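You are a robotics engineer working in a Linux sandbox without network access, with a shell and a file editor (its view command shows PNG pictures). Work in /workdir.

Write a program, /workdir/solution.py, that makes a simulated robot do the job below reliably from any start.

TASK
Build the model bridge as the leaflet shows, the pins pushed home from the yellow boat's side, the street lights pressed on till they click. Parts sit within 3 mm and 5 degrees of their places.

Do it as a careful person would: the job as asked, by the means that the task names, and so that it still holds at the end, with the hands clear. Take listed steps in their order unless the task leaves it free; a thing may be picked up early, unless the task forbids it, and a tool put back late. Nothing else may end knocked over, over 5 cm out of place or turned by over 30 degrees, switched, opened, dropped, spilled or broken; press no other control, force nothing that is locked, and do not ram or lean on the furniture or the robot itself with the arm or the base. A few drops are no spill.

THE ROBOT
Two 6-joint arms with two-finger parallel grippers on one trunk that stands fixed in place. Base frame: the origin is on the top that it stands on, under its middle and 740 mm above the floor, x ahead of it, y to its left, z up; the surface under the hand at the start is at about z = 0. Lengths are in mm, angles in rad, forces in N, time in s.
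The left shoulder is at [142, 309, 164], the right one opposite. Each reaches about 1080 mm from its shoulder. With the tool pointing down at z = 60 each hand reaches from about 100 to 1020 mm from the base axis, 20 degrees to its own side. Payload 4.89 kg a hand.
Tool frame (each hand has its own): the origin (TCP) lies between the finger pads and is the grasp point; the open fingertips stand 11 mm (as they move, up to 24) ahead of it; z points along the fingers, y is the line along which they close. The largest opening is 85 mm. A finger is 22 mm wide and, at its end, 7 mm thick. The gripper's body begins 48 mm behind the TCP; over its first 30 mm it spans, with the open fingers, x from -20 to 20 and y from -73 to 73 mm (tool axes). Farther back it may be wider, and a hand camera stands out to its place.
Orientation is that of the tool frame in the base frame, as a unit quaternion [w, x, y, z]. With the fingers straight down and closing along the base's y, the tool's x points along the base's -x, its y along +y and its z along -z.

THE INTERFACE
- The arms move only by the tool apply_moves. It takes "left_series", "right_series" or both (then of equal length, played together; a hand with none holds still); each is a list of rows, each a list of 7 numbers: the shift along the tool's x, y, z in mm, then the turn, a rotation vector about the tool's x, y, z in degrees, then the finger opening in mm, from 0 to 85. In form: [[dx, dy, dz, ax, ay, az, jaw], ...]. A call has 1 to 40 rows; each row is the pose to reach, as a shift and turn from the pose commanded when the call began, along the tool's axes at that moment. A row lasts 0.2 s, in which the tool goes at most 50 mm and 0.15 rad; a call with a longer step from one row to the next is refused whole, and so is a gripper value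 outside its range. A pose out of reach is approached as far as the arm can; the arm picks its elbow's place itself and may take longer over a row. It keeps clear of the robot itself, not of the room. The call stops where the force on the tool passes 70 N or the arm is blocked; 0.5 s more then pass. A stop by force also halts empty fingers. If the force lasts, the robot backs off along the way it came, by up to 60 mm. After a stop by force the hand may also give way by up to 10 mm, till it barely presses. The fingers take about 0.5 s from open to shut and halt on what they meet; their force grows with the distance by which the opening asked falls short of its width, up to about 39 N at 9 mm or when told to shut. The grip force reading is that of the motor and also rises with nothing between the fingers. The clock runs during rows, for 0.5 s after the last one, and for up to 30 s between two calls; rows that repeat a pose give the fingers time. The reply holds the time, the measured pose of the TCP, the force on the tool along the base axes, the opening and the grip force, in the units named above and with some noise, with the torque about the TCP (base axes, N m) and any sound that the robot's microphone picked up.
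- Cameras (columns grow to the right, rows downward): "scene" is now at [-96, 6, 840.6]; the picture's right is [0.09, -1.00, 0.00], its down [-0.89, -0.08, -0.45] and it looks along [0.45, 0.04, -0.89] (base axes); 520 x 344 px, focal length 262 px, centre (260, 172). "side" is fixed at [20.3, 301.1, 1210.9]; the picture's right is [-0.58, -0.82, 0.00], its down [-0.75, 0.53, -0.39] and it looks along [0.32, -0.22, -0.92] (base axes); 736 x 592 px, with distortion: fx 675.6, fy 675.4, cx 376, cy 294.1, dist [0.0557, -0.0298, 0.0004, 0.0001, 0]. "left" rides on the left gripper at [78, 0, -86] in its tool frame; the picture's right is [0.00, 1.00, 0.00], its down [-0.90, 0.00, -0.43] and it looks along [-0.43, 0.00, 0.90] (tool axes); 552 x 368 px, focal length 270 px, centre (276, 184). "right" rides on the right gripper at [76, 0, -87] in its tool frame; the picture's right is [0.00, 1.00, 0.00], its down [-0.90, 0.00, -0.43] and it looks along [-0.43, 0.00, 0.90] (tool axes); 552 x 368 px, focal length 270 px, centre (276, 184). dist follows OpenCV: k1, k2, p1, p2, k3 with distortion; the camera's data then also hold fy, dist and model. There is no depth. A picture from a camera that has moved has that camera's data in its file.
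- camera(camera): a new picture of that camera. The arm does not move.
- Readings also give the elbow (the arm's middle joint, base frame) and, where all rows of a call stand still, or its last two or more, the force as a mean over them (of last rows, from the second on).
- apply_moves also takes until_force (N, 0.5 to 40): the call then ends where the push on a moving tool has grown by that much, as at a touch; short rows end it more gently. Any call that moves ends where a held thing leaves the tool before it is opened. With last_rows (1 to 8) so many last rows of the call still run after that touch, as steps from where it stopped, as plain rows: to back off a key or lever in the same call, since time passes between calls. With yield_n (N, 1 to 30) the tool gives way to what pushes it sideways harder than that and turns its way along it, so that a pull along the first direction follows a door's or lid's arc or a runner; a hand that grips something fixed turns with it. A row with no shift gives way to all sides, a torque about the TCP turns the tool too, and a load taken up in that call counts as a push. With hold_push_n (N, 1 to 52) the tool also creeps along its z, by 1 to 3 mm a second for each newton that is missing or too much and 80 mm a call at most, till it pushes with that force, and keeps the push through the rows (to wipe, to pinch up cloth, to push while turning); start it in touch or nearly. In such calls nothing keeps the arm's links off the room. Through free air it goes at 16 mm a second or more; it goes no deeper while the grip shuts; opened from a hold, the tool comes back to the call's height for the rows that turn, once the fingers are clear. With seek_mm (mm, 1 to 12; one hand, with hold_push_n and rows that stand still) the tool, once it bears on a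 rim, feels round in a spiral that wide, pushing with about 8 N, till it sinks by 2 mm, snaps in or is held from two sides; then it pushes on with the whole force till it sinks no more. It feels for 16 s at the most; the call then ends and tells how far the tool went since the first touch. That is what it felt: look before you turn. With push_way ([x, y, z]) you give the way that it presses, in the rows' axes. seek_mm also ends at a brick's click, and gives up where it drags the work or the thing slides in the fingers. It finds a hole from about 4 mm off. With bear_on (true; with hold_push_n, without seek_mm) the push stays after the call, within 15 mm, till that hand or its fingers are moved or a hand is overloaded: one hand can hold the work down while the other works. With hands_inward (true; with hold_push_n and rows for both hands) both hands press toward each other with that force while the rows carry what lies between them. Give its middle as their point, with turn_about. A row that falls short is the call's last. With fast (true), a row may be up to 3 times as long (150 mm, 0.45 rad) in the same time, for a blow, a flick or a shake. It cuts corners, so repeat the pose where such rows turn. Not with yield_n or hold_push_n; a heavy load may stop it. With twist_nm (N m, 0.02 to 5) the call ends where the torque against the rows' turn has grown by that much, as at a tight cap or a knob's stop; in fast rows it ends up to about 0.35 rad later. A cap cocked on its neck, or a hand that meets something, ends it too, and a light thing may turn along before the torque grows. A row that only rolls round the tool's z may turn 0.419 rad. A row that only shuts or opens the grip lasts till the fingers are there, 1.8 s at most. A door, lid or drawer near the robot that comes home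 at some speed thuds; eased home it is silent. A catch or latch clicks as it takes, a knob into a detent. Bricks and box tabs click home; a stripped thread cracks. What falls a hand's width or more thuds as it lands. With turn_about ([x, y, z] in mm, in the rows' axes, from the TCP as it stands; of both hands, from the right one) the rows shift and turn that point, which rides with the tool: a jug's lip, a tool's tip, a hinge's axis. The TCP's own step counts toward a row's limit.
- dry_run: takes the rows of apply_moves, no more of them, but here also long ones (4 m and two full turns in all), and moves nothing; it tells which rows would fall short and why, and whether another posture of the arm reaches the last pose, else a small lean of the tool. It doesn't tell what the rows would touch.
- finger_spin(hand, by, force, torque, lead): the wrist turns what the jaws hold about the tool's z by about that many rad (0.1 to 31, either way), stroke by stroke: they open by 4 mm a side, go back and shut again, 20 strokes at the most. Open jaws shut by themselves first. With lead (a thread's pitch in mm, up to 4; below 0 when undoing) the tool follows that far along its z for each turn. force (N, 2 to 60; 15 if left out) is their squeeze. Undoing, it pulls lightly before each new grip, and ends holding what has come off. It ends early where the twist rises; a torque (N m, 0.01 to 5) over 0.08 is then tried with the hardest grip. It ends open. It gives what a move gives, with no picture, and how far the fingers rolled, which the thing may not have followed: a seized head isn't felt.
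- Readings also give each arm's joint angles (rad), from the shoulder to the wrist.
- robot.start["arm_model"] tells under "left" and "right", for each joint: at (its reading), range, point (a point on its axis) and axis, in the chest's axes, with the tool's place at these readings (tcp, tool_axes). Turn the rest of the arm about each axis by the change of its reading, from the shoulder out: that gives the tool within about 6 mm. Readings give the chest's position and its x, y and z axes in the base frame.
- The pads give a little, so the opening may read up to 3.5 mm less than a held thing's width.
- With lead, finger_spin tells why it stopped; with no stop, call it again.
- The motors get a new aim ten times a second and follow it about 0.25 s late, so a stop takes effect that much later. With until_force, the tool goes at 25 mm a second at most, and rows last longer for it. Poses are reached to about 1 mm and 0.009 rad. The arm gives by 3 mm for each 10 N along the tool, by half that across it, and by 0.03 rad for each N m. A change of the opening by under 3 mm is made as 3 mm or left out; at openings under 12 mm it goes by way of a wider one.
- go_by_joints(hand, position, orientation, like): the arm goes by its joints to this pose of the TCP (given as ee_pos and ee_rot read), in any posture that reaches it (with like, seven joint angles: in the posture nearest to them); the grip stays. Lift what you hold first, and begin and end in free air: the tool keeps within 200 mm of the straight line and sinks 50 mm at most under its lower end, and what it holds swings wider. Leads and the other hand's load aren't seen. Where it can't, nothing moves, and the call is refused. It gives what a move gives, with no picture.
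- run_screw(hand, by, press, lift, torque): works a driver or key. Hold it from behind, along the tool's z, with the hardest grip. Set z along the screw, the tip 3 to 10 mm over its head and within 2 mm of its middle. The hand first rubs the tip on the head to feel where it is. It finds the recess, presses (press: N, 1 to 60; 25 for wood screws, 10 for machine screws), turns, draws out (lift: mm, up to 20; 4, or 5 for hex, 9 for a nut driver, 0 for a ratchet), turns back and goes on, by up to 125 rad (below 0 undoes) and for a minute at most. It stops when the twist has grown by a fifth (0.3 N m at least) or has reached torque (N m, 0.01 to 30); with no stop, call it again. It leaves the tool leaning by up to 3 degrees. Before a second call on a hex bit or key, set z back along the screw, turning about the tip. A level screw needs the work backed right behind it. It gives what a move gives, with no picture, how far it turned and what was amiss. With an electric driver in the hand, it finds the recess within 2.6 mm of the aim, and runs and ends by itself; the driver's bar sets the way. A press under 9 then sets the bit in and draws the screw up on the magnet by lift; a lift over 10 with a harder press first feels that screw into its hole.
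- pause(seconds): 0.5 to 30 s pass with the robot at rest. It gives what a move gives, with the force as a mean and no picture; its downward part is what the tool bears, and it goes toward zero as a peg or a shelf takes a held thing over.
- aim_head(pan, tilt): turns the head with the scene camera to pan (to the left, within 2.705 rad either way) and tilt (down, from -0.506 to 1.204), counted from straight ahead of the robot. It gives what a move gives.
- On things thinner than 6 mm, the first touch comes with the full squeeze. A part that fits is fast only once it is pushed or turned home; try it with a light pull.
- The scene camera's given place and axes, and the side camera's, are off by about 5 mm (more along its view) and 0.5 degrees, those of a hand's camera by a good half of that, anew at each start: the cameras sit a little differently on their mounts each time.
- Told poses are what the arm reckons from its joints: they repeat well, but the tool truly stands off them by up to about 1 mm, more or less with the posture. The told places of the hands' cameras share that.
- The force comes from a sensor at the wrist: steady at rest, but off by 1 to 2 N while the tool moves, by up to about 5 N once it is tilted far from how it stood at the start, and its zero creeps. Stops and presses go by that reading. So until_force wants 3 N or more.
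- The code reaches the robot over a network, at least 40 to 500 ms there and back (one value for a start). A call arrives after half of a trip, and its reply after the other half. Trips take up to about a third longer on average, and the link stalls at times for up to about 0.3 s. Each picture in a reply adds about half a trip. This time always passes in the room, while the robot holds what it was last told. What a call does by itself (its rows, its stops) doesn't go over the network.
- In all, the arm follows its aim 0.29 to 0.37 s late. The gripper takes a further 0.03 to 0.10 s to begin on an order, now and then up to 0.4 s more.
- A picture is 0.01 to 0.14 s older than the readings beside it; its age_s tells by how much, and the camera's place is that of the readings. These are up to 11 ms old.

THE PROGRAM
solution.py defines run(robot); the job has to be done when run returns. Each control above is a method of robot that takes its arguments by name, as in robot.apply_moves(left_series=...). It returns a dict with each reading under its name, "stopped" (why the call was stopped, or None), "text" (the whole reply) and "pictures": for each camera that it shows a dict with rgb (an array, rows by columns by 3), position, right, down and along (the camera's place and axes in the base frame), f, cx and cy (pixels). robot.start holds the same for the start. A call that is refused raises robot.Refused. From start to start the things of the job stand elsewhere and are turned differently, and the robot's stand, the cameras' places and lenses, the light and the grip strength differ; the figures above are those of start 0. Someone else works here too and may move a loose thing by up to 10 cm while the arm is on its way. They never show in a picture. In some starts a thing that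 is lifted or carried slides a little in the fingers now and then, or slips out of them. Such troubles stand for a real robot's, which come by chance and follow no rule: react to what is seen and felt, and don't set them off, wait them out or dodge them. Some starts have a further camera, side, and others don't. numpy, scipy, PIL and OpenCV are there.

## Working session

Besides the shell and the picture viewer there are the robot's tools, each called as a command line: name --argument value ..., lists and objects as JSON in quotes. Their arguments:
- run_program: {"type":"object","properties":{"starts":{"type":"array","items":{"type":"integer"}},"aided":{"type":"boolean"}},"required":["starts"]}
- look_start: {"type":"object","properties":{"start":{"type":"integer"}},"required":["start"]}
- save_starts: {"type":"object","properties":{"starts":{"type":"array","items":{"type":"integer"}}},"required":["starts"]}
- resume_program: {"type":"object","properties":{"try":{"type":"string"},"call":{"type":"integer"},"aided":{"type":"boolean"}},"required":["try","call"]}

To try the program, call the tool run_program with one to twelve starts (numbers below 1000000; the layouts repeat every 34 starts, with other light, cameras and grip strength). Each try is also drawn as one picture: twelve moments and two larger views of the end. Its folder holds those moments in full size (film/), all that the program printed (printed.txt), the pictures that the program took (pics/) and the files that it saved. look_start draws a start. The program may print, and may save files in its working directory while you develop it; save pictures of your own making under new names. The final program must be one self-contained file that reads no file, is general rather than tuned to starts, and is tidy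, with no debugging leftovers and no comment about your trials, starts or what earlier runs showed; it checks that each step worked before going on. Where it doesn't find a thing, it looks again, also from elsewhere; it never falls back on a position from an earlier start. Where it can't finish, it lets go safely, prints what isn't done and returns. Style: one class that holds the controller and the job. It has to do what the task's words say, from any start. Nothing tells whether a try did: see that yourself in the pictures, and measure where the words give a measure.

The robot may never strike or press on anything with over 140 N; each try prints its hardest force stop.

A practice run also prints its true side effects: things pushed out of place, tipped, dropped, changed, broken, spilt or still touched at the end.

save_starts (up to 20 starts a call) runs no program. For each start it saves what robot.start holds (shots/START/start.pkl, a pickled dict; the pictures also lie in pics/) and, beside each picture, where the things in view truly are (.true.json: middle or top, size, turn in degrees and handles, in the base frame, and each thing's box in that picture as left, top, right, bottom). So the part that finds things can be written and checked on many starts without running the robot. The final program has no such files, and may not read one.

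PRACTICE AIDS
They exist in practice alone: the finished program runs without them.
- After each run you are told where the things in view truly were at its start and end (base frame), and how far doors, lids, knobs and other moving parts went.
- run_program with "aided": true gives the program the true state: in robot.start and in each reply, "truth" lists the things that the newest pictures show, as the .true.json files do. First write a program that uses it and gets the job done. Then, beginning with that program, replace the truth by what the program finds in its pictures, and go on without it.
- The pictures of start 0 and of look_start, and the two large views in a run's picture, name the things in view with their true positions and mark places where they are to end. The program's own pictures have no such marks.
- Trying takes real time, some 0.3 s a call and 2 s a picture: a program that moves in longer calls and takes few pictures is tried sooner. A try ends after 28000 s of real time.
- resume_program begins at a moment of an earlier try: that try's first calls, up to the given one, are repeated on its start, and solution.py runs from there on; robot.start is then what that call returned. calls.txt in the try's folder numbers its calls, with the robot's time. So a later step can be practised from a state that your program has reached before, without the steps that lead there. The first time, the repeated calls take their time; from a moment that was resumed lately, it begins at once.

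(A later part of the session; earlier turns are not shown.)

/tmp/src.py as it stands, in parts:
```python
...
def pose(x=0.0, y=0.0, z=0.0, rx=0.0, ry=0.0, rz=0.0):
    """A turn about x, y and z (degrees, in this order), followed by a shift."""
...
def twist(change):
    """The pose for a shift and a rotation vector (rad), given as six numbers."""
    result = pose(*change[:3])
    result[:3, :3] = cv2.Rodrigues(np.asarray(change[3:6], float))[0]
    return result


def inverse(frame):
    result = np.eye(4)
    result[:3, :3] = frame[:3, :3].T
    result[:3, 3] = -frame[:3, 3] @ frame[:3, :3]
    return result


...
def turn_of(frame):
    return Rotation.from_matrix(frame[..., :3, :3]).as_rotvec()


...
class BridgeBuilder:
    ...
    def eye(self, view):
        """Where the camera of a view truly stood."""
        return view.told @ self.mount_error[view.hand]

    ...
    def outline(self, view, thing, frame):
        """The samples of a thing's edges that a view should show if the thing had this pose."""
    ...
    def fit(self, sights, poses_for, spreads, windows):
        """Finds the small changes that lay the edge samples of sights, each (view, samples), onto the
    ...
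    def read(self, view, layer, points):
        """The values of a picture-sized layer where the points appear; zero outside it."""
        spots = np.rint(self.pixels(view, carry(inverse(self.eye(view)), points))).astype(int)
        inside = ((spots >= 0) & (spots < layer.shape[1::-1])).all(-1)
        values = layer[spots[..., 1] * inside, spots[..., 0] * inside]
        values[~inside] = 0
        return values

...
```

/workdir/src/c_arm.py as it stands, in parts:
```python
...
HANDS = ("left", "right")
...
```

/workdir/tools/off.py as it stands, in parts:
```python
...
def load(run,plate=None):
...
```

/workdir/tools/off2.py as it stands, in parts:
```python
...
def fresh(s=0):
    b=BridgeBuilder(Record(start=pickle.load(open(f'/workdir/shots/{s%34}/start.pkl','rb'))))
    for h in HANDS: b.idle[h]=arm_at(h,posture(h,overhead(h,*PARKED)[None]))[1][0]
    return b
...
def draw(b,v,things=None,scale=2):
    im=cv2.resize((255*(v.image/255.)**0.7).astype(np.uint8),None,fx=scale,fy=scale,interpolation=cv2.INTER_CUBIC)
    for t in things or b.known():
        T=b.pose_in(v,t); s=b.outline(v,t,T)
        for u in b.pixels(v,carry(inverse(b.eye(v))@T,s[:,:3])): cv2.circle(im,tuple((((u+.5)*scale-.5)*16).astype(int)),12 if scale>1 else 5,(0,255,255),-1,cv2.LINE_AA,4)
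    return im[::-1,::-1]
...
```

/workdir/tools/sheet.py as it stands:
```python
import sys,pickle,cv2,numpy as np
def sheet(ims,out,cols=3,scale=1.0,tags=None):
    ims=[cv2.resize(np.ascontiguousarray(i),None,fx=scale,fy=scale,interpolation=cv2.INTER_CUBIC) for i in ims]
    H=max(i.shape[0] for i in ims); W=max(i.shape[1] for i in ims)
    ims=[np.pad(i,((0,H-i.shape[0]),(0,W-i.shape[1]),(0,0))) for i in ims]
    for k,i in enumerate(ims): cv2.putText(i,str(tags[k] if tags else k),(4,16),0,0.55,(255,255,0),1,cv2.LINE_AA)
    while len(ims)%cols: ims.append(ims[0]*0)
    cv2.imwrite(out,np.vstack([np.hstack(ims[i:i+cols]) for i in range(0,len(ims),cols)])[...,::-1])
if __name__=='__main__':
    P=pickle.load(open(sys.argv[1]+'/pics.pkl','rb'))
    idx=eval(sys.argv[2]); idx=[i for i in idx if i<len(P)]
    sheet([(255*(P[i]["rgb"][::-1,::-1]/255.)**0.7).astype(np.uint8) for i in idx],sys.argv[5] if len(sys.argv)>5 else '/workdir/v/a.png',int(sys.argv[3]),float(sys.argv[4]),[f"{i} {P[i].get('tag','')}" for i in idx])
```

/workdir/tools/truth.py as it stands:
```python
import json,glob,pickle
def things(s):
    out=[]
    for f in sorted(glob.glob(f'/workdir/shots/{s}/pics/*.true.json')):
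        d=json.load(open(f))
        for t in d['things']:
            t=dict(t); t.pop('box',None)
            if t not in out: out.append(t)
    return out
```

```bash
cd /workdir; cut -c1-230 runs/011_start0/printed.txt | head -150
```

```text
[46 t136 c5]   search plate 0.49 [314.1  14.7   0. ][0.  0.  0.1]
[46 t136 c25] ready; missing [] plate [316.1  14.8   0. ][ 0.  0. -0.] table [ -40.  784. -588.  612.]
[47 t162 c25] JOB pier left from [356.8 525.3   0. ][  0.    0.  154.4] to place[ 0. 95. 16.][  0.   0. 180.] grasp [-0.   0.  35.5][180.   0.   0.] room [30. 12.]
[61 t194 c26]   picked True moved [ 0.2 -0.8  0. ][0.  0.  0.1] true-est [ 0.1 -0.2  0. ] yaw -0.6 tilt 0 gap 32.0
[63 t200 c26]   grip [-0.3 -0.6 -1.8][ 0.1 -0.4 -0.2] true-est [-0.5 -1.   2. ] yaw 0.3 tilt 0 fits 0.71
[63 t200 c26]   bridge [-0.9  0.5 -0.2][-0.  -0.   0.1]
[69 t209 c26]   feel short -1.7 F [0.4 0.4 0.1]
[72 t213 c26]   bridge [0.1 0.1 0.3][-0. -0. -0.]
[72 t213 c26]   inspect [-0.4  0.4 -1.7][0.5 2.1 0.1] 0.79 true-est [-0.3 -0.4  0. ] yaw -0.0 tilt 0
[73 t214 c26] JOB pier right from [171.9 295.3   0. ][  0.    0.  -83.3] to place[  0. -95.  16.][  0.   0. 180.] grasp [-0.   0.  35.5][180.   0.   0.] room [27. 12.]
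[87 t256 c27]   picked True moved [ 1.1 -0.5  0. ][ 0.   0.  -0.2] true-est [0.4 0.8 0. ] yaw 0.5 tilt 0 gap 32.0
[90 t263 c27]   grip [-1.   0.5 -2.6][-0.3 -0.3 -0. ] true-est [0.3 0.6 2.5] yaw -0.2 tilt 0 fits 0.62
[90 t263 c27]   bridge [-0.5 -1.1 -0.5][ 0.  -0.  -0.1]
[94 t270 c27]   feel short -1.6 F [-0.5  0.2 -0.2]
[97 t273 c27]   bridge [ 0.1  0.1 -0.6][-0.  -0.1  0.1]
[97 t273 c27]   inspect [ 0.   0.4 -1.5][-0.3  0.4  0.1] 0.84 true-est [0.  0.7 0. ] yaw 0.0 tilt 0
[98 t275 c27] JOB deck left from [452.8  52.6   0. ][ 0.   0.  -3.6] to place[ 0.  0. 42.][0. 0. 0.] grasp [-0. -0. 24.][180.   0.  90.] room [10. 29.]
[114 t314 c28]   picked True moved [0.8 2.  0. ][ 0.  0. -0.] true-est [-0.8 -1.5  0. ] yaw -0.4 tilt 0 gap 50.0
[116 t318 c28]   grip [ 0.6 -1.6 -0.3][-0.9  0.   0.2] true-est [-0.7 -0.3  0.1] yaw -0.1 tilt 0 fits 0.65
[116 t318 c28]   bridge [ 0.5  0.4 -1.2][-0.1 -0.   0.1]
[121 t325 c28]   feel short 11.2 F [0.7 2.4 4.7]
[123 t327 c28]   grip [-0.2  0.2 -0.8][ 0.4 -0.  -0.2] true-est [-0.1 -0.6  1.3] yaw 0.1 tilt 0 fits 0.76
[123 t327 c28]   bridge [-0.  -0.  -1.2][-0.  -0.  -0.1]
[125 t331 c28]   feel short 0.0 F [ 0.   0.4 -0.3]
[128 t335 c28]   bridge [-0.1  0.  -0.7][-0.  -0.1 -0.1]
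[128 t335 c28]   inspect [-0.3 -0.3 -0.6][-0.2  0.3  0.1] 0.85 true-est [-0.4 -0.7  0. ] yaw 0.1 tilt 0
[129 t337 c28] JOB truss left from [446.8 339.1   8. ][  0.    0.  177.7] to place[29.6  0.  37. ][0. 0. 0.] grasp [-0.  -0.  90.4][180.   0.  90.] room [17. 30.]
[141 t358 c28]   picked True moved [1.  0.1 0. ][ 0.   0.  -0.1] true-est [1.2 1.  0. ] yaw 0.4 tilt 0 gap 8.0
[144 t368 c28]   grip [ 0.5 -1.9 -0. ][-0.5 -0.  -0.3] true-est [-0.6  0.4  0.1] yaw 0.4 tilt 0 fits 0.78
[144 t368 c29]   bridge [0.5 0.4 0.2][-0.  -0.1  0.1]
[148 t376 c29]   feel short -1.1 F [ 0.7 -0.1  0.7]
[151 t379 c29]   bridge [-0.2 -0.3 -0.6][ 0.  -0.1  0.1]
[151 t379 c29]   inspect [ 1.2  1.4 -0.7][ 0.5 -1.  -0. ] 0.93 true-est [-0.3 -0.8 -1. ] yaw -0.0 tilt 0
[152 t381 c29] JOB truss left from [494.6 337.8   8. ][  0.    0.  177.8] to place[-29.6   0.   37. ][0. 0. 0.] grasp [-0.  -0.  90.4][180.   0.  90.] room [30. 21.]
[163 t402 c29]   picked True moved [1.1 0.9 0. ][ 0.   0.  -0.2] true-est [ 1.6  1.  -0. ] yaw 0.4 tilt 0 gap 8.0
[166 t412 c29]   grip [ 0.4  0.4 -2.2][1.3 0.1 0.2] true-est [-0.3 -0.7  2.2] yaw 0.4 tilt 0 fits 0.79
[166 t412 c29]   bridge [-0.1 -0.4 -1.4][ 0.  -0.1 -0. ]
[171 t419 c29]   feel short 22.8 F [ 0.4 -1.2  4.2]
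[173 t421 c29]   grip [ 0.1  2.6 -0. ][ 1.6 -0.  -0. ] true-est [-0.6 -1.4  2.4] yaw -0.2 tilt 1 fits 0.78
[173 t421 c29]   bridge [-0.  -0.2 -1.5][-0.  -0.1  0. ]
[179 t430 c29]   feel short -1.7 F [ 0.9 -1.2  2.4]
[182 t434 c29]   bridge [-0.4  0.2 -1. ][ 0.  -0.1  0. ]
[182 t434 c29]   inspect [-2.6  2.3  0.2][0.8 1.6 0.1] 0.92 true-est [-0.5 -0.4 -1. ] yaw -0.0 tilt 0
[183 t436 c31] JOB pin right from [ 178.9 -127.1    8.9][  0.    4.1 143.8] to place[-33.6 -46.   51. ][0. 0. 0.] grasp [-22.1   0.   19.4][180. -20.   0.] room [12.  3.]
[196 t471 c31]   picked True moved [0.9 0.9 0.1][-0.  0.  0.] true-est [ 0.7  0.7 -0. ] yaw 0.2 tilt 4 gap 18.0
[200 t484 c31]   grip [ 1.1  0.5 -1.6][0.  0.3 0.1] true-est [-0.7  0.5  2.2] yaw -0.1 tilt 1 fits 0.64
[200 t484 c31]   bridge [ 0.2 -0.4 -0.9][-0.  -0.  -0.1]
[210 t502 c31]   feel short -1.5 F [-2.1  2.4 -0.3]
[213 t506 c31]   bridge [ 0.7 -0.2 -1.1][-0.   0.1 -0. ]
[213 t506 c31]   inspect [-0.1 -0.7  1.6][ 0.1 -0.8  0.4] 0.73 true-est [-0.9  0.1  0. ] yaw 1.0 tilt 0
[214 t508 c32] JOB pin right from [ 396.4 -266.9    8.9][  0.    4.1 -72.1] to place[-33.6   0.   51. ][0. 0. 0.] grasp [-22.1   0.   19.4][180. -20.   0.] room [11.  3.]
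[224 t525 c32]   picked True moved [1.4 0.  0.1][ 0.1  0.  -0.8] true-est [-0.6  1.5 -0. ] yaw -0.1 tilt 4 gap 18.0
[227 t532 c32]   grip [-0.1  0.3 -1.9][ 0.   1.3 -0.1] true-est [-0.8  0.5  2.3] yaw 0.3 tilt 1 fits 0.58
[227 t532 c32]   bridge [-0.2 -0.2 -0.3][0.  0.  0.1]
[240 t550 c33]   feel short 59.8 F [-3.   0.1 -1.1]
[242 t552 c33]   grip [ 0.  -0.1  1.9][-0. -3. -0.] true-est [-1.2  0.2  2.3] yaw -0.3 tilt 5 fits 0.54
[242 t552 c33]   bridge [ 0.6 -0.4 -0.1][ 0.  -0.   0.2]
[255 t571 c33]   feel short 47.6 F [-7.1  0.5 -0.1]
[257 t573 c33]   grip [-0.3 -0.   1.5][ 0.  -4.8 -0.1] true-est [-1.5  0.7  2.3] yaw 0.0 tilt 7 fits 0.5
[257 t573 c33]   bridge [-0.8 -0.1 -0. ][-0. -0.  0.]
[270 t593 c33]   feel short 36.8 F [-2.   0.1 -0.8]
[274 t599 c33]   bridge [1.2 0.8 0.2][ 0.   0.  -0.1]
[274 t599 c33]   inspect [-1.5  0.1  6.4][-0.  -0.4  0.3] 0.19 true-est [ 31.3 -46.9  -0. ] yaw 0.8 tilt 0
[275 t600 c33] JOB pin left from [ 309.9 -430.     8.9][  0.    4.1 -48.1] to place[-33.6  46.   51. ][0. 0. 0.] grasp [-22.1   0.   19.4][180. -20.   0.] room [10.  3.]
[293 t662 c36]   picked True moved [ 1.4 -0.2  0.1][-0.1  0.   2.1] true-est [-0.1  1.2 -0. ] yaw -0.0 tilt 4 gap 18.0
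[296 t669 c36]   grip [ 0.8 -0.5 -1.5][-0.  -0.5  0.3] true-est [-1.1  0.8  1.9] yaw 0.5 tilt 3 fits 0.66
[296 t669 c36]   bridge [-1.1  0.5  0.1][0.  0.  0.3]
[306 t687 c37]   feel short -2.3 F [-0.9 -0.4 -2. ]
[309 t691 c37]   bridge [-1.9  0.4  0.9][ 0.  -0.  -0.4]
[309 t691 c37]   inspect [ 4.   0.3 -3.2][-0.  -0.1  1.2] 0.78 true-est [ 2.4  0.2 -1. ] yaw -0.1 tilt 2
[310 t693 c37] JOB brace right from [ 495.3 -334.2    0. ][  0.    0.  101.9] to place[ -0. -68. 115.][  0.   0. 180.] grasp [-0.   0.  27.4][180.   0.   0.] room [10. 15.]
[319 t721 c37]   FIND AGAIN [('brace', array([ 494. , -336.6,    0. ]))]
[327 t739 c38]   search ramp 0.74 [ 455.9 -166.6    0. ][  0.    0.  171.1]
[327 t739 c38]   search brace 0.83 [ 417.  -299.4    0. ][  0.    0.  100.5]
[327 t739 c38]   picked False moved [50.1 69.4  0. ][ 0.   0.  -1.4] False gap 85.0
[328 t741 c38] JOB brace right from [ 417.  -299.4    0. ][  0.    0.  100.5] to place[ -0. -68. 115.][  0.   0. 180.] grasp [-0.   0.  27.4][180.   0.   0.] room [10. 15.]
[339 t759 c38]   picked True moved [-2.8  0.8  0. ][0.  0.  0.2] true-est [0.3 3.3 0. ] yaw 0.3 tilt 0 gap 14.0
[341 t765 c38]   grip [-1.4  0.4 -0.8][-0.   1.4  0.2] true-est [-4.1  1.2  0.7] yaw 0.1 tilt 1 fits 0.64
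[341 t765 c38]   bridge [ 0.2 -0.9 -0.7][ 0.  -0.   0.2]
[346 t772 c38]   feel short 9.5 F [-0.7 -0.3  5.4]
[348 t774 c38]   grip [-1.  -0.  -0.1][ 0.   0.6 -0. ] true-est [-5.   0.9  0.4] yaw -0.1 tilt 1 fits 0.63
[348 t774 c39]   bridge [ 2.1  0.5 -1. ][-0.  -0.  -0.2]
[351 t779 c39]   feel short 6.6 F [-0.6 -0.7  4.8]
[353 t780 c39]   grip [-0.1  0.1  1. ][-0.   1.9 -0.1] true-est [-4.8  0.8 -0.1] yaw 0.1 tilt 2 fits 0.61
[353 t780 c39]   bridge [ 1.  -0.5 -0.6][-0.  -0.  -0.3]
[358 t788 c39]   feel short 7.5 F [-1.3 -0.5  5.4]
[362 t793 c39]   bridge [ 0.  -1.2 -0.5][-0.   0.  -0.2]
[362 t793 c39]   inspect [ 5.  -0.7  6.6][ 2.2  0.9 -1.7] 0.03 true-est [ -88.7    4.2 -115. ] yaw -0.7 tilt 180
[363 t795 c39] JOB brace left from [ 135.4 -220.3    0. ][  0.    0.  -30.2] to place[  0.   0. 115.][0. 0. 0.] grasp [-0.   0.  27.4][180.   0. 180.] room [10. 15.]
[379 t837 c39]   picked True moved [-1.   0.5  0. ][ 0.  0. -0.] true-est [ 0.2 -0.7  0. ] yaw 0.2 tilt 0 gap 14.0
[381 t842 c39]   grip [ 0.8  0.5 -0.7][-0.   0.1  0. ] true-est [-0.7 -0.6  0.2] yaw 0.4 tilt 0 fits 0.89
[381 t842 c39]   bridge [ 0.7  0.6 -0.4][-0.  -0.  -0.3]
[386 t849 c39]   feel short 8.7 F [-0.2  0.2  4.7]
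[388 t851 c39]   grip [-0.1 -0.  -0.5][-0.   0.4 -0.1] true-est [-0.1 -0.9  1.2] yaw -0.0 tilt 1 fits 0.91
[388 t851 c40]   bridge [-0.1  0.3 -0.1][-0.  -0.  -0.2]
[391 t856 c40]   feel short 8.1 F [-0.3  0.5  4.3]
[393 t857 c40]   grip [ 0.1  0.  -0.2][ 0.  -0.1 -0. ] true-est [-0.4 -0.7  1.6] yaw -0.0 tilt 1 fits 0.89
[393 t857 c40]   bridge [ 0.3 -0.2 -0. ][-0.  -0.  -0.3]
[398 t865 c40]   feel short 7.7 F [-0.4  0.4  5. ]
[402 t870 c40]   bridge [ 0.3  1.1 -0.2][-0.  -0.  -0.8]
[402 t870 c40]   inspect [ 2.5  1.1 -2. ][ 0.5 -8.8 -2.4] 0.01 true-est [ -64.2   36.4 -112. ] yaw -30.2 tilt 86
[403 t872 c40] JOB brace right from [ 619.  -453.5    0. ][ 0.   0.  64.9] to place[  0.  68. 115.][0. 0. 0.] grasp [-0.   0.  27.4][180.   0. 180.] room [10. 15.]
[417 t908 c40]   picked True moved [-0.5 -0.2  0. ][0.  0.  0.2] true-est [0.1 1.1 0. ] yaw -0.1 tilt 0 gap 14.0
[420 t916 c40]   grip [ 1.2 -0.5 -1.4][0.  1.  0.1] true-est [-0.4  1.   1.6] yaw -0.3 tilt 1 fits 0.85
[420 t916 c41]   bridge [-0.6  0.7  0.4][0.  0.  0.8]
[425 t924 c41]   feel short 3.7 F [-1.1 -1.2  4.9]
[427 t926 c41]   grip [ 0.1  0.  -0. ][-0.  -0.1  0. ] true-est [-0.3  0.7  1.2] yaw -0.3 tilt 0 fits 0.85
[427 t926 c41]   bridge [0.1 0.6 0.3][-0.1  0.   1.1]
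[432 t933 c41]   feel short 6.0 F [-1.1 -1.1  3.3]
[434 t934 c41]   grip [ 0. -0. -0.][-0.  0. -0.] true-est [0.  1.1 1. ] yaw 0.1 tilt 0 fits 0.86
[434 t934 c41]   bridge [-0.4  0.3 -0.1][0.  0.  0.9]
[439 t942 c41]   feel short 7.8 F [-1.2 -0.1  4.5]
[443 t947 c41]   bridge [0.3 1.  0.3][-0.  -0.   0.5]
[443 t947 c41]   inspect [-2.2 -2.   1.7][-1.1  0.5  0.9] 0.01 true-est [ -61.9  -34.2 -112. ] yaw -33.4 tilt 86
[444 t949 c42] JOB ramp right from [ 455.9 -166.6    0. ][  0.    0.  171.1] to place[   0. -162.   16.][  0.   0. 180.] grasp [ -0. -12.  31.][180.   0.  90.] room [14.  4.]
Traceback (most recent call last):
  File "solution.py", line 1344, in run
    try: b.build()
         ~~~~~~~^^
  File "solution.py", line 1243, in build
    if self.pick(job):
       ~~~~~~~~~^^^^^
  File "solution.py", line 1317, in pick
    r = super().pick(job)
  File "solution.py", line 1139, in pick
    raise RuntimeError(f"the fingers met something on their way to the {part.kind.name}")
RuntimeError: the fingers met something on their way to the ramp
[453 t965 c42] END
                                                                                                                                                                                                                                      
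```

View /workdir/runs/011_start0/film.png

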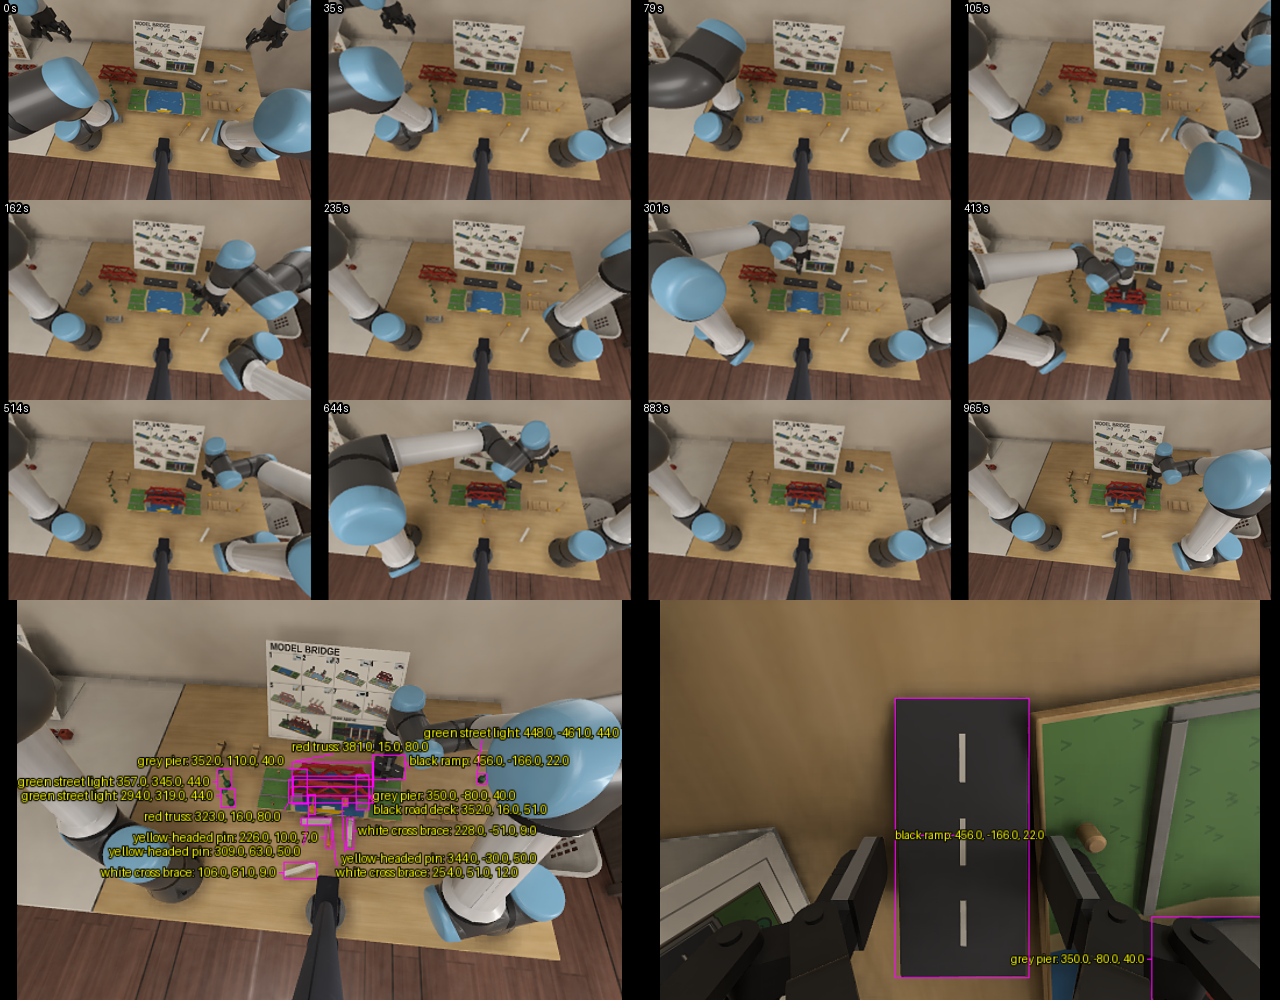

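```bash
cd /workdir; ls -l --time-style=full-iso runs/009_*/printed.txt runs/009_*/solution.py runs/008_*/printed.txt runs/010_*/printed.txt| cut -c30-; tail -n1 runs/009_*/calls.txt; ls runs/011_start0/pics | wc -l; ls -l --time-style=full-iso runs/011_start0/pics/*.png | cut -c30- | awk 'NR%8==0'; du -sh runs/011_start0; df -h . | tail -1; python - <<'EOF'
import pickle
L=pickle.load(open('/workdir/runs/011_start0/log.pkl','rb'))
for n,name,k,r in L['log'][228:241]:
    print(n,name,{a:(len(b) if isinstance(b,list) else b) for a,b in k.items()},r.get('time_s'),r.get('right_ee_pos'),r.get('right_wrist_force'),r['stopped'])
print(L['log'][233][3]['text']); print(L['log'][271][3]); print(L['log'][272][3]['text'])
EOF
```

```text
 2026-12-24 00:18:16.314462806 +0000 runs/008_start0/printed.txt
 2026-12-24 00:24:05.214477522 +0000 runs/009_start0/printed.txt
 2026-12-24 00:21:32.800739953 +0000 runs/009_start0/solution.py
 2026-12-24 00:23:15.470475424 +0000 runs/009_start14/printed.txt
 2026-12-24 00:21:33.172651179 +0000 runs/009_start14/solution.py
 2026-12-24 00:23:19.550475596 +0000 runs/009_start25/printed.txt
 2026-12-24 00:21:36.828842564 +0000 runs/009_start25/solution.py
 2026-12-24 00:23:02.634474883 +0000 runs/009_start31/printed.txt
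 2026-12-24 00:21:30.730666342 +0000 runs/009_start31/solution.py
 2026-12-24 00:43:17.683992467 +0000 runs/010_start1/printed.txt
 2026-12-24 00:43:18.353398736 +0000 runs/010_start27/printed.txt
==> runs/009_start0/calls.txt <==
68 152.8 s apply_moves

==> runs/009_start14/calls.txt <==
45 104.8 s camera

==> runs/009_start25/calls.txt <==
45 99.0 s camera

==> runs/009_start31/calls.txt <==
45 91.4 s camera
162
72 1970-01-01 00:00:00.000000000 +0000 runs/011_start0/pics/023_left.png
76 1970-01-01 00:00:00.000000000 +0000 runs/011_start0/pics/053_right.png
06 1970-01-01 00:00:00.000000000 +0000 runs/011_start0/pics/094_left.png
91 1970-01-01 00:00:00.000000000 +0000 runs/011_start0/pics/152_left.png
98 1970-01-01 00:00:00.000000000 +0000 runs/011_start0/pics/199_left.png
64 1970-01-01 00:00:00.000000000 +0000 runs/011_start0/pics/257_right.png
18 1970-01-01 00:00:00.000000000 +0000 runs/011_start0/pics/352_left.png
91 1970-01-01 00:00:00.000000000 +0000 runs/011_start0/pics/386_right.png
26 1970-01-01 00:00:00.000000000 +0000 runs/011_start0/pics/440_left.png
05 1970-01-01 00:00:00.000000000 +0000 runs/011_start0/pics/496_right.png
31M	runs/011_start0
/dev/vda        252G  1.8G   80G   3% /
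229 apply_moves {'right_series': 2} 535.3 [183.0, 13.4, 72.1] [-1.2, -0.1, -0.8] None
230 apply_moves {'right_series': 2} 536.6 [182.9, 13.6, 70.7] [-0.7, 0.2, -0.5] None
231 apply_moves {'right_series': 24, 'until_force': 4} 538.2 [189.6, 13.2, 70.8] [-0.6, 0.3, -1.0] stopped in row 5 (right hand): the force on the tool changed by as much as was asked; the commanded pose now lies on the row's line, as far along as the tool got
232 apply_moves {'right_series': 3} 539.7 [191.3, 13.3, 71.1] [-1.3, 0.0, -0.9] None
233 apply_moves {'right_series': 24, 'until_force': 4} 540.8 [191.6, 13.3, 70.9] [-0.6, 0.5, -1.0] stopped in row 2 (right hand): the force on the tool changed by as much as was asked; the commanded pose now lies on the row's line, as far along as the tool got
234 apply_moves {'right_series': 3} 542.3 [193.2, 13.3, 71.1] [-4.5, 0.0, -0.6] None
235 apply_moves {'right_series': 23, 'until_force': 4} 543.5 [193.6, 13.2, 70.9] [-0.6, -0.2, -1.6] stopped in row 3 (right hand): the force on the tool changed by as much as was asked; the commanded pose now lies on the row's line, as far along as the tool got
236 apply_moves {'right_series': 3} 545.0 [195.7, 13.1, 70.8] [-0.8, 0.2, -0.7] None
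237 apply_moves {'right_series': 23, 'until_force': 4} 546.2 [196.8, 13.3, 71.5] [-0.1, 0.0, -1.2] stopped in row 3 (right hand): the force on the tool changed by as much as was asked; the commanded pose now lies on the row's line, as far along as the tool got
238 apply_moves {'right_series': 3} 547.7 [198.1, 13.9, 71.6] [-2.6, 0.1, -0.8] None
239 apply_moves {'right_series': 22, 'until_force': 4} 548.9 [198.6, 13.5, 71.7] [-0.8, -0.1, -0.6] stopped in row 2 (right hand): the force on the tool changed by as much as was asked; the commanded pose now lies on the row's line, as far along as the tool got
240 apply_moves {'right_series': 3} 550.3 [200.0, 13.3, 71.3] [-3.0, 0.1, -1.1] None
241 apply_moves {'right_series': 5} 552.2 [177.6, 12.9, 71.6] [-0.3, 0.2, -1.3] None
time_s: 542.3
left_ee_pos: [-242.3, 683.6, 467.5]
left_ee_rot: [-0.001, 0.906, -0.423, 0.002]
left_wrist_force: [0.3, 0.2, -0.2]
left_ft_torque: [-0.02, 0.07, 0.0]
left_finger_gap: 24.0
left_grip_force: 0.0
left_joint angles: [-2.766, -0.215, 0.0, 1.445, 1.225, 1.571, -0.496]
left_elbow: [147.1, 393.0, 579.0]
right_ee_pos: [193.2, 13.3, 71.1]
right_ee_rot: [0.003, 0.983, 0.001, 0.184]
right_wrist_force: [-4.5, 0.0, -0.6]
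right_ft_torque: [-0.03, -0.1, -0.05]
right_finger_gap: 18.0
right_grip_force: 39.0
right_joint angles: [1.154, 0.159, 0.0, 2.292, 2.601, 1.909, -2.016]
right_elbow: [81.1, -355.8, 584.0]
right joints allow a turn about the tool's z of: [5.061, -1.047]
chest position: [0.1, 0.1, 164.1]
chest axes: [[1.0, 0.0, 0.0], [0.0, 1.0, 0.0], [0.0, 0.0, 1.0]]
head pan, tilt: [0.094, 1.107]
{'stopped': None, 'text': "time_s: 596.6\nleft_ee_pos: [-242.3, 683.6, 467.5]\nleft_ee_rot: [-0.001, 0.906, -0.423, 0.002]\nleft_wrist_force: [0.4, 0.0, -0.2]\nleft_mean force: [0.25, -0.07, -0.13]\nleft_ft_torque: [0.01, 0.08, -0.01]\nleft_finger_gap: 24.0\nleft_grip_force: 0.2\nleft_joint angles: [-2.766, -0.215, 0.0, 1.445, 1.225, 1.571, -0.496]\nleft_elbow: [147.1, 393.0, 579.0]\nright_ee_pos: [179.9, 11.8, 71.4]\nright_ee_rot: [0.002, 0.993, 0.003, 0.117]\nright_wrist_force: [-0.3, 0.7, -0.8]\nright_mean force: [-0.4, 0.58, -0.75]\nright_ft_torque: [-0.09, -0.05, -0.05]\nright_finger_gap: 34.4\nright_grip_force: 0.0\nright_joint angles: [1.114, 0.124, 0.0, 2.276, 2.501, 1.782, -2.046]\nright_elbow: [77.0, -369.9, 585.8]\nright joints allow a turn about the tool's z of: [5.061, -0.873]\nchest position: [0.1, 0.1, 164.1]\nchest axes: [[1.0, 0.0, 0.0], [0.0, 1.0, 0.0], [0.0, 0.0, 1.0]]\nhead pan, tilt: [0.094, 1.107]", 'time_s': 596.6, 'left_ee_pos': [-242.3, 683.6, 467.5], 'left_ee_rot': [-0.001, 0.906, -0.423, 0.002], 'left_wrist_force': [0.4, 0.0, -0.2], 'left_mean force': [0.25, -0.07, -0.13], 'left_ft_torque': [0.01, 0.08, -0.01], 'left_finger_gap': 24.0, 'left_grip_force': 0.2, 'left_joint angles': [-2.766, -0.215, 0.0, 1.445, 1.225, 1.571, -0.496], 'left_elbow': [147.1, 393.0, 579.0], 'right_ee_pos': [179.9, 11.8, 71.4], 'right_ee_rot': [0.002, 0.993, 0.003, 0.117], 'right_wrist_force':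 [-0.3, 0.7, -0.8], 'right_mean force': [-0.4, 0.58, -0.75], 'right_ft_torque': [-0.09, -0.05, -0.05], 'right_finger_gap': 34.4, 'right_grip_force': 0.0, 'right_joint angles': [1.114, 0.124, 0.0, 2.276, 2.501, 1.782, -2.046], 'right_elbow': [77.0, -369.9, 585.8], "right joints allow a turn about the tool's z of": [5.061, -0.873], 'chest position': [0.1, 0.1, 164.1], 'chest axes': [[1.0, 0.0, 0.0], [0.0, 1.0, 0.0], [0.0, 0.0, 1.0]], 'head pan, tilt': [0.094, 1.107], 'truth': [{'name': 'grey pier', 'centre': [349.0, -81.0, 40.0], 'size': [32.0, 94.0, 48.0], 'yaw': 90.0, 'tilt': 0, 'foot_top_z': [16.0, 64.0]}, {'name': 'grey pier', 'centre': [348.0, 109.0, 40.0], 'size': [32.0, 94.0, 48.0], 'yaw': -90.0, 'tilt': 0, 'foot_top_z': [16.0, 64.0]}, {'name': 'black road deck', 'centre': [349.0, 13.0, 51.0], 'size': [222.0, 50.0, 18.0], 'yaw': -90.0, 'tilt': 0, 'foot_top_z': [42.0, 60.0]}, {'name': 'red truss', 'centre': [320.0, 13.0, 80.0], 'size': [248.0, 8.0, 88.0], 'yaw': 90.0, 'tilt': 0, 'foot_top_z': [36.0, 124.0]}, {'name': 'red truss', 'centre': [378.0, 14.0, 80.0], 'size': [248.0, 8.0, 88.0], 'yaw': 90.0, 'tilt': 0, 'foot_top_z': [36.0, 124.0]}, {'name': 'yellow-headed pin', 'centre': [341.0, -33.0, 51.0], 'size': [18.0, 93.0, 18.0], 'yaw': -89.0, 'tilt': 0, 'foot_top_z': [42.0, 60.0]}, {'name': 'yellow-headed pin', 'centre': [226.0, 12.0, 7.0], 'size': [18.0, 93.0, 18.0], 'yaw': -90.0, 'tilt': 4, 'foot_top_z': [-5.0, 19.0]}, {'name': 'yellow-headed pin', 'centre': [329.0, -449.0, 7.0], 'size': [18.0, 93.0, 18.0], 'yaw': -136.0, 'tilt': 4, 'foot_top_z': [-5.0, 19.0]}, {'name': 'white cross brace', 'centre': [135.0, -220.0, 9.0], 'size': [14.0, 90.0, 18.0], 'yaw': -120.0, 'tilt': 0, 'foot_top_z': [0.0, 18.0]}, {'name': 'white cross brace', 'centre': [496.0, -334.0, 9.0], 'size':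 [14.0, 90.0, 18.0], 'yaw': 12.0, 'tilt': 0, 'foot_top_z': [0.0, 18.0]}, {'name': 'white cross brace', 'centre': [619.0, -453.0, 9.0], 'size': [14.0, 90.0, 18.0], 'yaw': 155.0, 'tilt': 0, 'foot_top_z': [0.0, 18.0]}, {'name': 'black ramp', 'centre': [456.0, -166.0, 22.0], 'size': [100.0, 50.0, 44.0], 'yaw': -99.0, 'tilt': 0, 'foot_top_z': [0.0, 44.0]}, {'name': 'black ramp', 'centre': [625.0, -274.0, 22.0], 'size': [100.0, 50.0, 44.0], 'yaw': -10.0, 'tilt': 0, 'foot_top_z': [0.0, 44.0]}, {'name': 'green street light', 'centre': [357.0, 345.0, 44.0], 'size': [21.0, 21.0, 88.0], 'yaw': 75.0, 'tilt': 0, 'foot_top_z': [0.0, 88.0]}, {'name': 'green street light', 'centre': [294.0, 319.0, 44.0], 'size': [21.0, 21.0, 88.0], 'yaw': 50.0, 'tilt': 0, 'foot_top_z': [0.0, 88.0]}, {'name': 'green street light', 'centre': [448.0, -461.0, 44.0], 'size': [21.0, 21.0, 88.0], 'yaw': 72.0, 'tilt': 0, 'foot_top_z': [0.0, 88.0]}]}
time_s: 598.9
left_ee_pos: [-242.3, 683.6, 467.5]
left_ee_rot: [-0.001, 0.906, -0.423, 0.002]
left_wrist_force: [0.1, 0.2, -0.3]
left_mean force: [0.28, -0.14, -0.16]
left_ft_torque: [-0.01, 0.04, -0.01]
left_finger_gap: 24.0
left_grip_force: 0.0
left_joint angles: [-2.766, -0.215, 0.0, 1.445, 1.225, 1.571, -0.496]
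left_elbow: [147.1, 393.0, 579.0]
right_ee_pos: [165.5, 11.4, 129.8]
right_ee_rot: [0.002, 0.993, 0.003, 0.117]
right_wrist_force: [-0.6, 0.2, -1.0]
right_mean force: [-0.82, 0.1, -0.91]
right_ft_torque: [-0.03, -0.08, -0.04]
right_finger_gap: 34.4
right_grip_force: 0.1
right_joint angles: [1.145, -0.002, 0.0, 2.21, 2.304, 1.785, -2.014]
right_elbow: [53.0, -418.1, 589.0]
right joints allow a turn about the tool's z of: [5.061, -1.047]
chest position: [0.1, 0.1, 164.1]
chest axes: [[1.0, 0.0, 0.0], [0.0, 1.0, 0.0], [0.0, 0.0, 1.0]]
head pan, tilt: [0.094, 1.107]
```

```bash
cd /workdir; ls runs/011_start0/pics/*.png | sed 's/.*\///' | tr '\n' ' ' | cut -c1-600; cat >> tools/off2.py <<'EOF'

import copy
def set_state(b, st):
    st = copy.deepcopy(st)
    for t, d in zip(b.things, st.pop('things')): vars(t).update(d)
    vars(b).update(st)
def small(T): return f"{T[:3,3].round(1)}{np.degrees(turn_of(T)).round(2)}"
def load(run):
    """views with .n .tag .state .truth"""
    run=run if run.startswith('runs') else glob.glob('runs/'+run)[0]
    L=pickle.load(open(run+'/log.pkl','rb')); b=fresh(); V=[]
    F=[f for f in sorted(glob.glob(run+'/pics/*.png'),key=lambda f:int(f.split('/')[-1].split('_')[0])) if not f.split('/')[-1].startswith('000')]
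    for (n,tag,v,st,tr),f in zip(L['views'],F):
        assert v['hand'] in f
        V.append(Record(**v,n=n,tag=tag,state=st,truth=tr,file=f,image=cv2.imread(f)[...,::-1].astype(np.float32)))
    b.L=L; return b,V
def at(b,V,n):
    v=min(V,key=lambda v:abs(v.n-n)); set_state(b,v.state); return v
EOF
python - <<'EOF'
exec(open('tools/off2.py').read())
b,V=load('runs/011_start0'); print(len(V),[(v.n,v.tag) for v in V[:22]])
at(b,V,63); print([small(b.mount_error[h]) for h in HANDS], V[0].f, V[9].f)
ims=[]
for n in (63,116,166,200,227,381):
    v=at(b,V,n); ims.append(draw(b,v,scale=2))
sheet(ims,'v/a.png',2,.8)
EOF
```

```text
000_left.png 000_right.png 000_scene.png 000_side.png 012_left.png 015_left.png 019_left.png 023_left.png 026_left.png 029_left.png 032_left.png 034_left.png 042_right.png 045_right.png 049_right.png 053_right.png 056_right.png 058_right.png 061_right.png 063_right.png 072_left.png 075_left.png 084_left.png 094_left.png 105_right.png 108_right.png 116_right.png 123_right.png 134_left.png 136_left.png 145_left.png 152_left.png 158_left.png 163_left.png 165_left.png 175_left.png 183_left.png 187_left.png 190_left.png 199_left.png 207_left.png 216_left.png 226_right.png 228_right.png 236_right.pn
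77 [(9, 'survey'), (11, 'survey'), (14, 'survey'), (17, 'survey'), (19, 'survey'), (21, 'survey'), (23, 'survey'), (25, 'survey'), (30, 'survey'), (32, 'survey'), (35, 'survey'), (38, 'survey'), (40, 'survey'), (42, 'survey'), (44, 'survey'), (46, 'survey'), (53, 'pick'), (55, 'pick'), (63, 'seat'), (72, 'seat'), (81, 'pick'), (83, 'pick')]
['[ 2.7  3.9 -4.4][ 0.44  0.08 -0.01]', '[-1.9 -0.2  3.6][-0.3   0.12  0.37]'] 269.9 269.9
```

View /workdir/v/a.png

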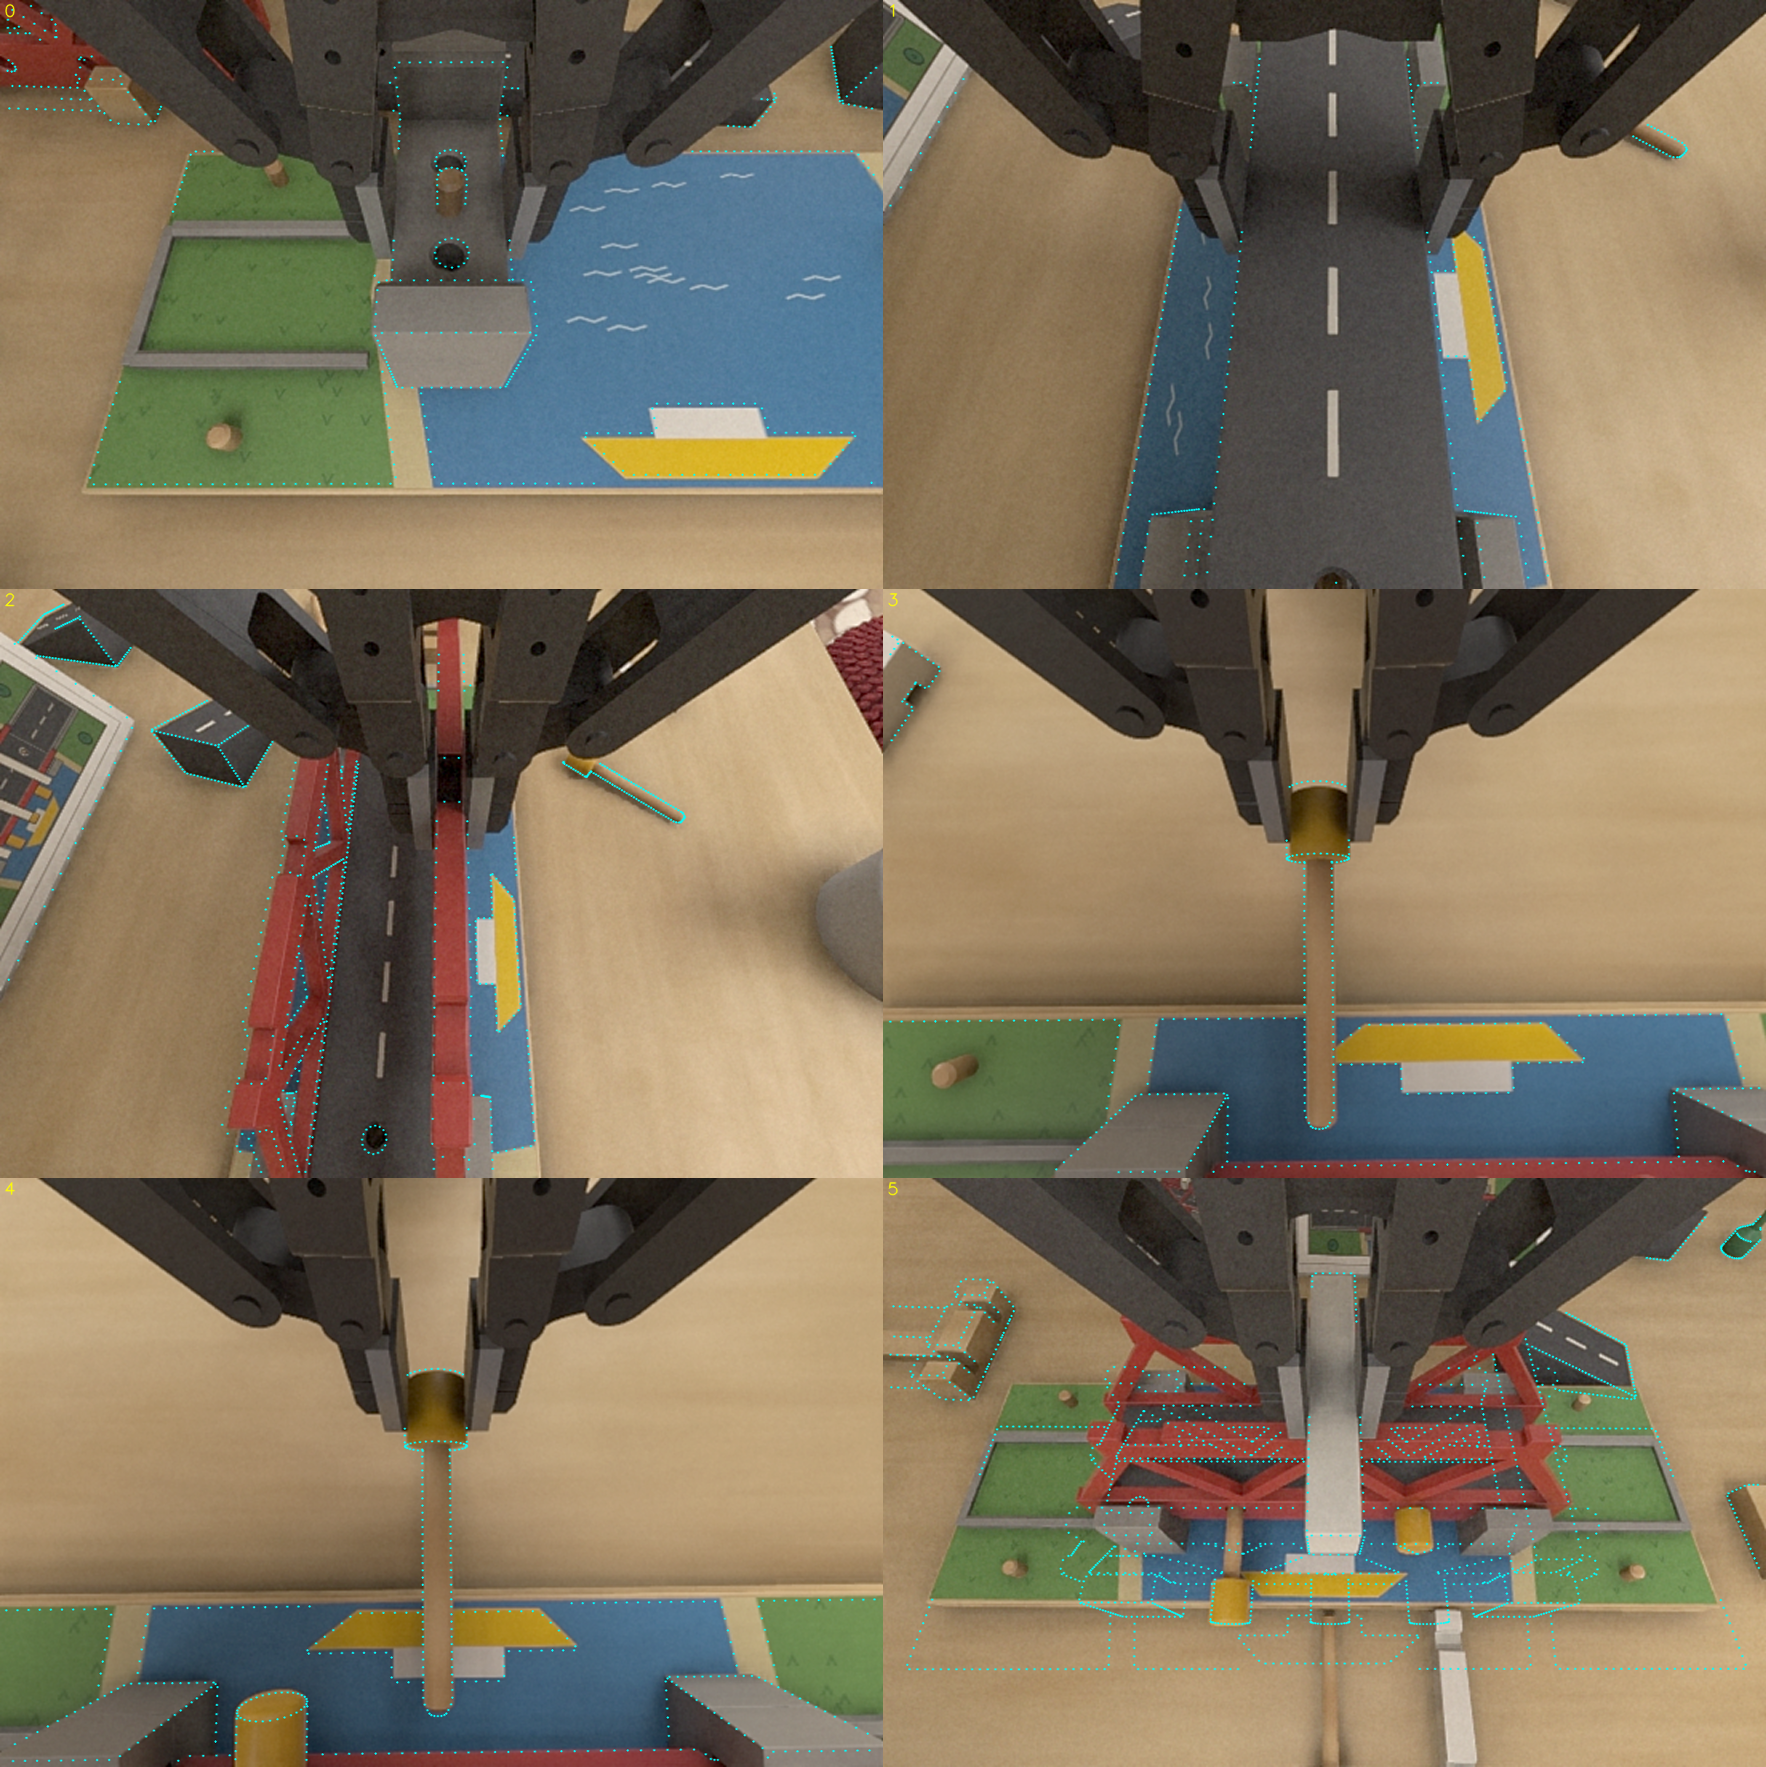

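```bash
cd /workdir; cat > tools/t_cal.py <<'EOF'
exec(open('tools/off2.py').read())
b,V=load(sys.argv[1]); at(b,V,53)
def cal(views,free,slack=.4,rs=1e-5):
    plate=b.plate; S=np.zeros(5); f0=views[0].f; c0=views[0].centre.copy()
    for windows in ((4,3,3),(3,2,2)):
        def poses_for(c):
            m={h:twist(c[3+6*i:]) for i,h in enumerate(HANDS)}; s=S+c[15:20]
            frame=plate.pose@twist([*c[:2],s[2],0,0,c[2]])@np.diag([1+s[0],1+s[1],1,1])
            return [np.diag([1+s[3+HANDS.index(v.hand)]]*2+[1,1])@inverse(b.eye(v)@m[v.hand]@twist(k))@frame for v,k in zip(views,c[20:].reshape(-1,6))]
        sights=[]
        for v in views:
            me=dict(b.mount_error); P=plate.pose; set_state(b,v.state if v.n>50 else V[16].state); b.mount_error=me; plate.pose=P
            sights.append((v,b.outline(v,plate,P)))
        c=b.fit(sights,poses_for,[10,10,.05]+[3,3,4,.006,.006,.006]*2+free+([slack]*3+[rs]*3)*len(views),windows)
        plate.pose=plate.pose@twist([*c[:2],0,0,0,c[2]]); S+=c[15:20]
        for i,h in enumerate(HANDS): b.mount_error[h]=b.mount_error[h]@twist(c[3+6*i:])
    print([small(b.mount_error[h]) for h in HANDS],S*[100,100,1,100,100],plate.pose[:2,3],'slack',c[20:].reshape(-1,6).std(0)*[1,1,1,57,57,57])
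for views in (V[:16],[v for v in V if v.n<=200]):
    for free in ([0]*5,[.01,.01,0,0,0],[.01,.01,2,0,0],[.01,.01,0,.01,.01]):
        at(b,V,53); cal(views,free)
print([small(m) for m in b.mounts['left'][:4]])
EOF
python tools/t_cal.py runs/011_start0
```

```text
['[ 2.7  3.8 -4.4][ 0.44  0.07 -0.02]', '[-2.  -0.3  3.7][-0.32  0.12  0.36]'] [0. 0. 0. 0. 0.] [316.14  14.78] slack [0.14 0.2  0.1  0.   0.   0.  ]
['[ 2.1  3.5 -6. ][ 0.34  0.21 -0.01]', '[-1.8 -0.   2.2][-0.28  0.07  0.37]'] [0.76 0.4  0.   0.   0.  ] [315.91  15.05] slack [0.12 0.18 0.08 0.   0.   0.  ]
['[ 2.1  3.3 -5.6][ 0.34  0.21 -0.01]', '[-1.8 -0.2  2.6][-0.28  0.07  0.37]'] [ 0.75  0.4  -0.42  0.    0.  ] [315.92  15.05] slack [0.12 0.18 0.09 0.   0.   0.  ]
['[ 2.1  3.6 -5.4][ 0.35  0.22 -0.01]', '[-1.8  0.   2.3][-0.28  0.07  0.37]'] [ 0.75  0.39  0.   -0.15 -0.03] [315.92  15.05] slack [0.11 0.18 0.09 0.   0.   0.  ]
['[ 1.9  4.8 -4.5][0.57 0.16 0.07]', '[-1.3  0.7  3.2][-0.19  0.02  0.3 ]'] [0. 0. 0. 0. 0.] [315.69  14.82] slack [0.27 0.23 0.15 0.   0.   0.  ]
['[ 2.2  4.4 -5.7][ 0.46  0.16 -0.01]', '[-1.7  0.9  2.5][-0.21  0.06  0.28]'] [0.66 0.36 0.   0.   0.  ] [315.82  14.84] slack [0.18 0.21 0.14 0.   0.   0.  ]
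['[ 2.2  4.  -4.7][ 0.46  0.16 -0.01]', '[-1.6  0.6  3.5][-0.19  0.05  0.28]'] [ 0.65  0.35 -1.14  0.    0.  ] [315.85  14.88] slack [0.18 0.2  0.14 0.   0.   0.  ]
['[ 2.1  4.6 -5.2][ 0.48  0.18 -0.01]', '[-1.7  1.1  3.3][-0.17  0.04  0.28]'] [ 0.64  0.4   0.   -0.25 -0.35] [315.81  14.82] slack [0.19 0.21 0.11 0.   0.   0.  ]
['[ 77.2  -0.4 -86.8][-20.04 -19.89  88.37]', '[ 77.7  -0.1 -87.1][-20.   -20.05  88.28]', '[ 77.1  -0.2 -87. ][-20.03 -19.94  88.33]', '[ 77.4  -0.3 -86.6][-20.04 -20.    88.31]']
```

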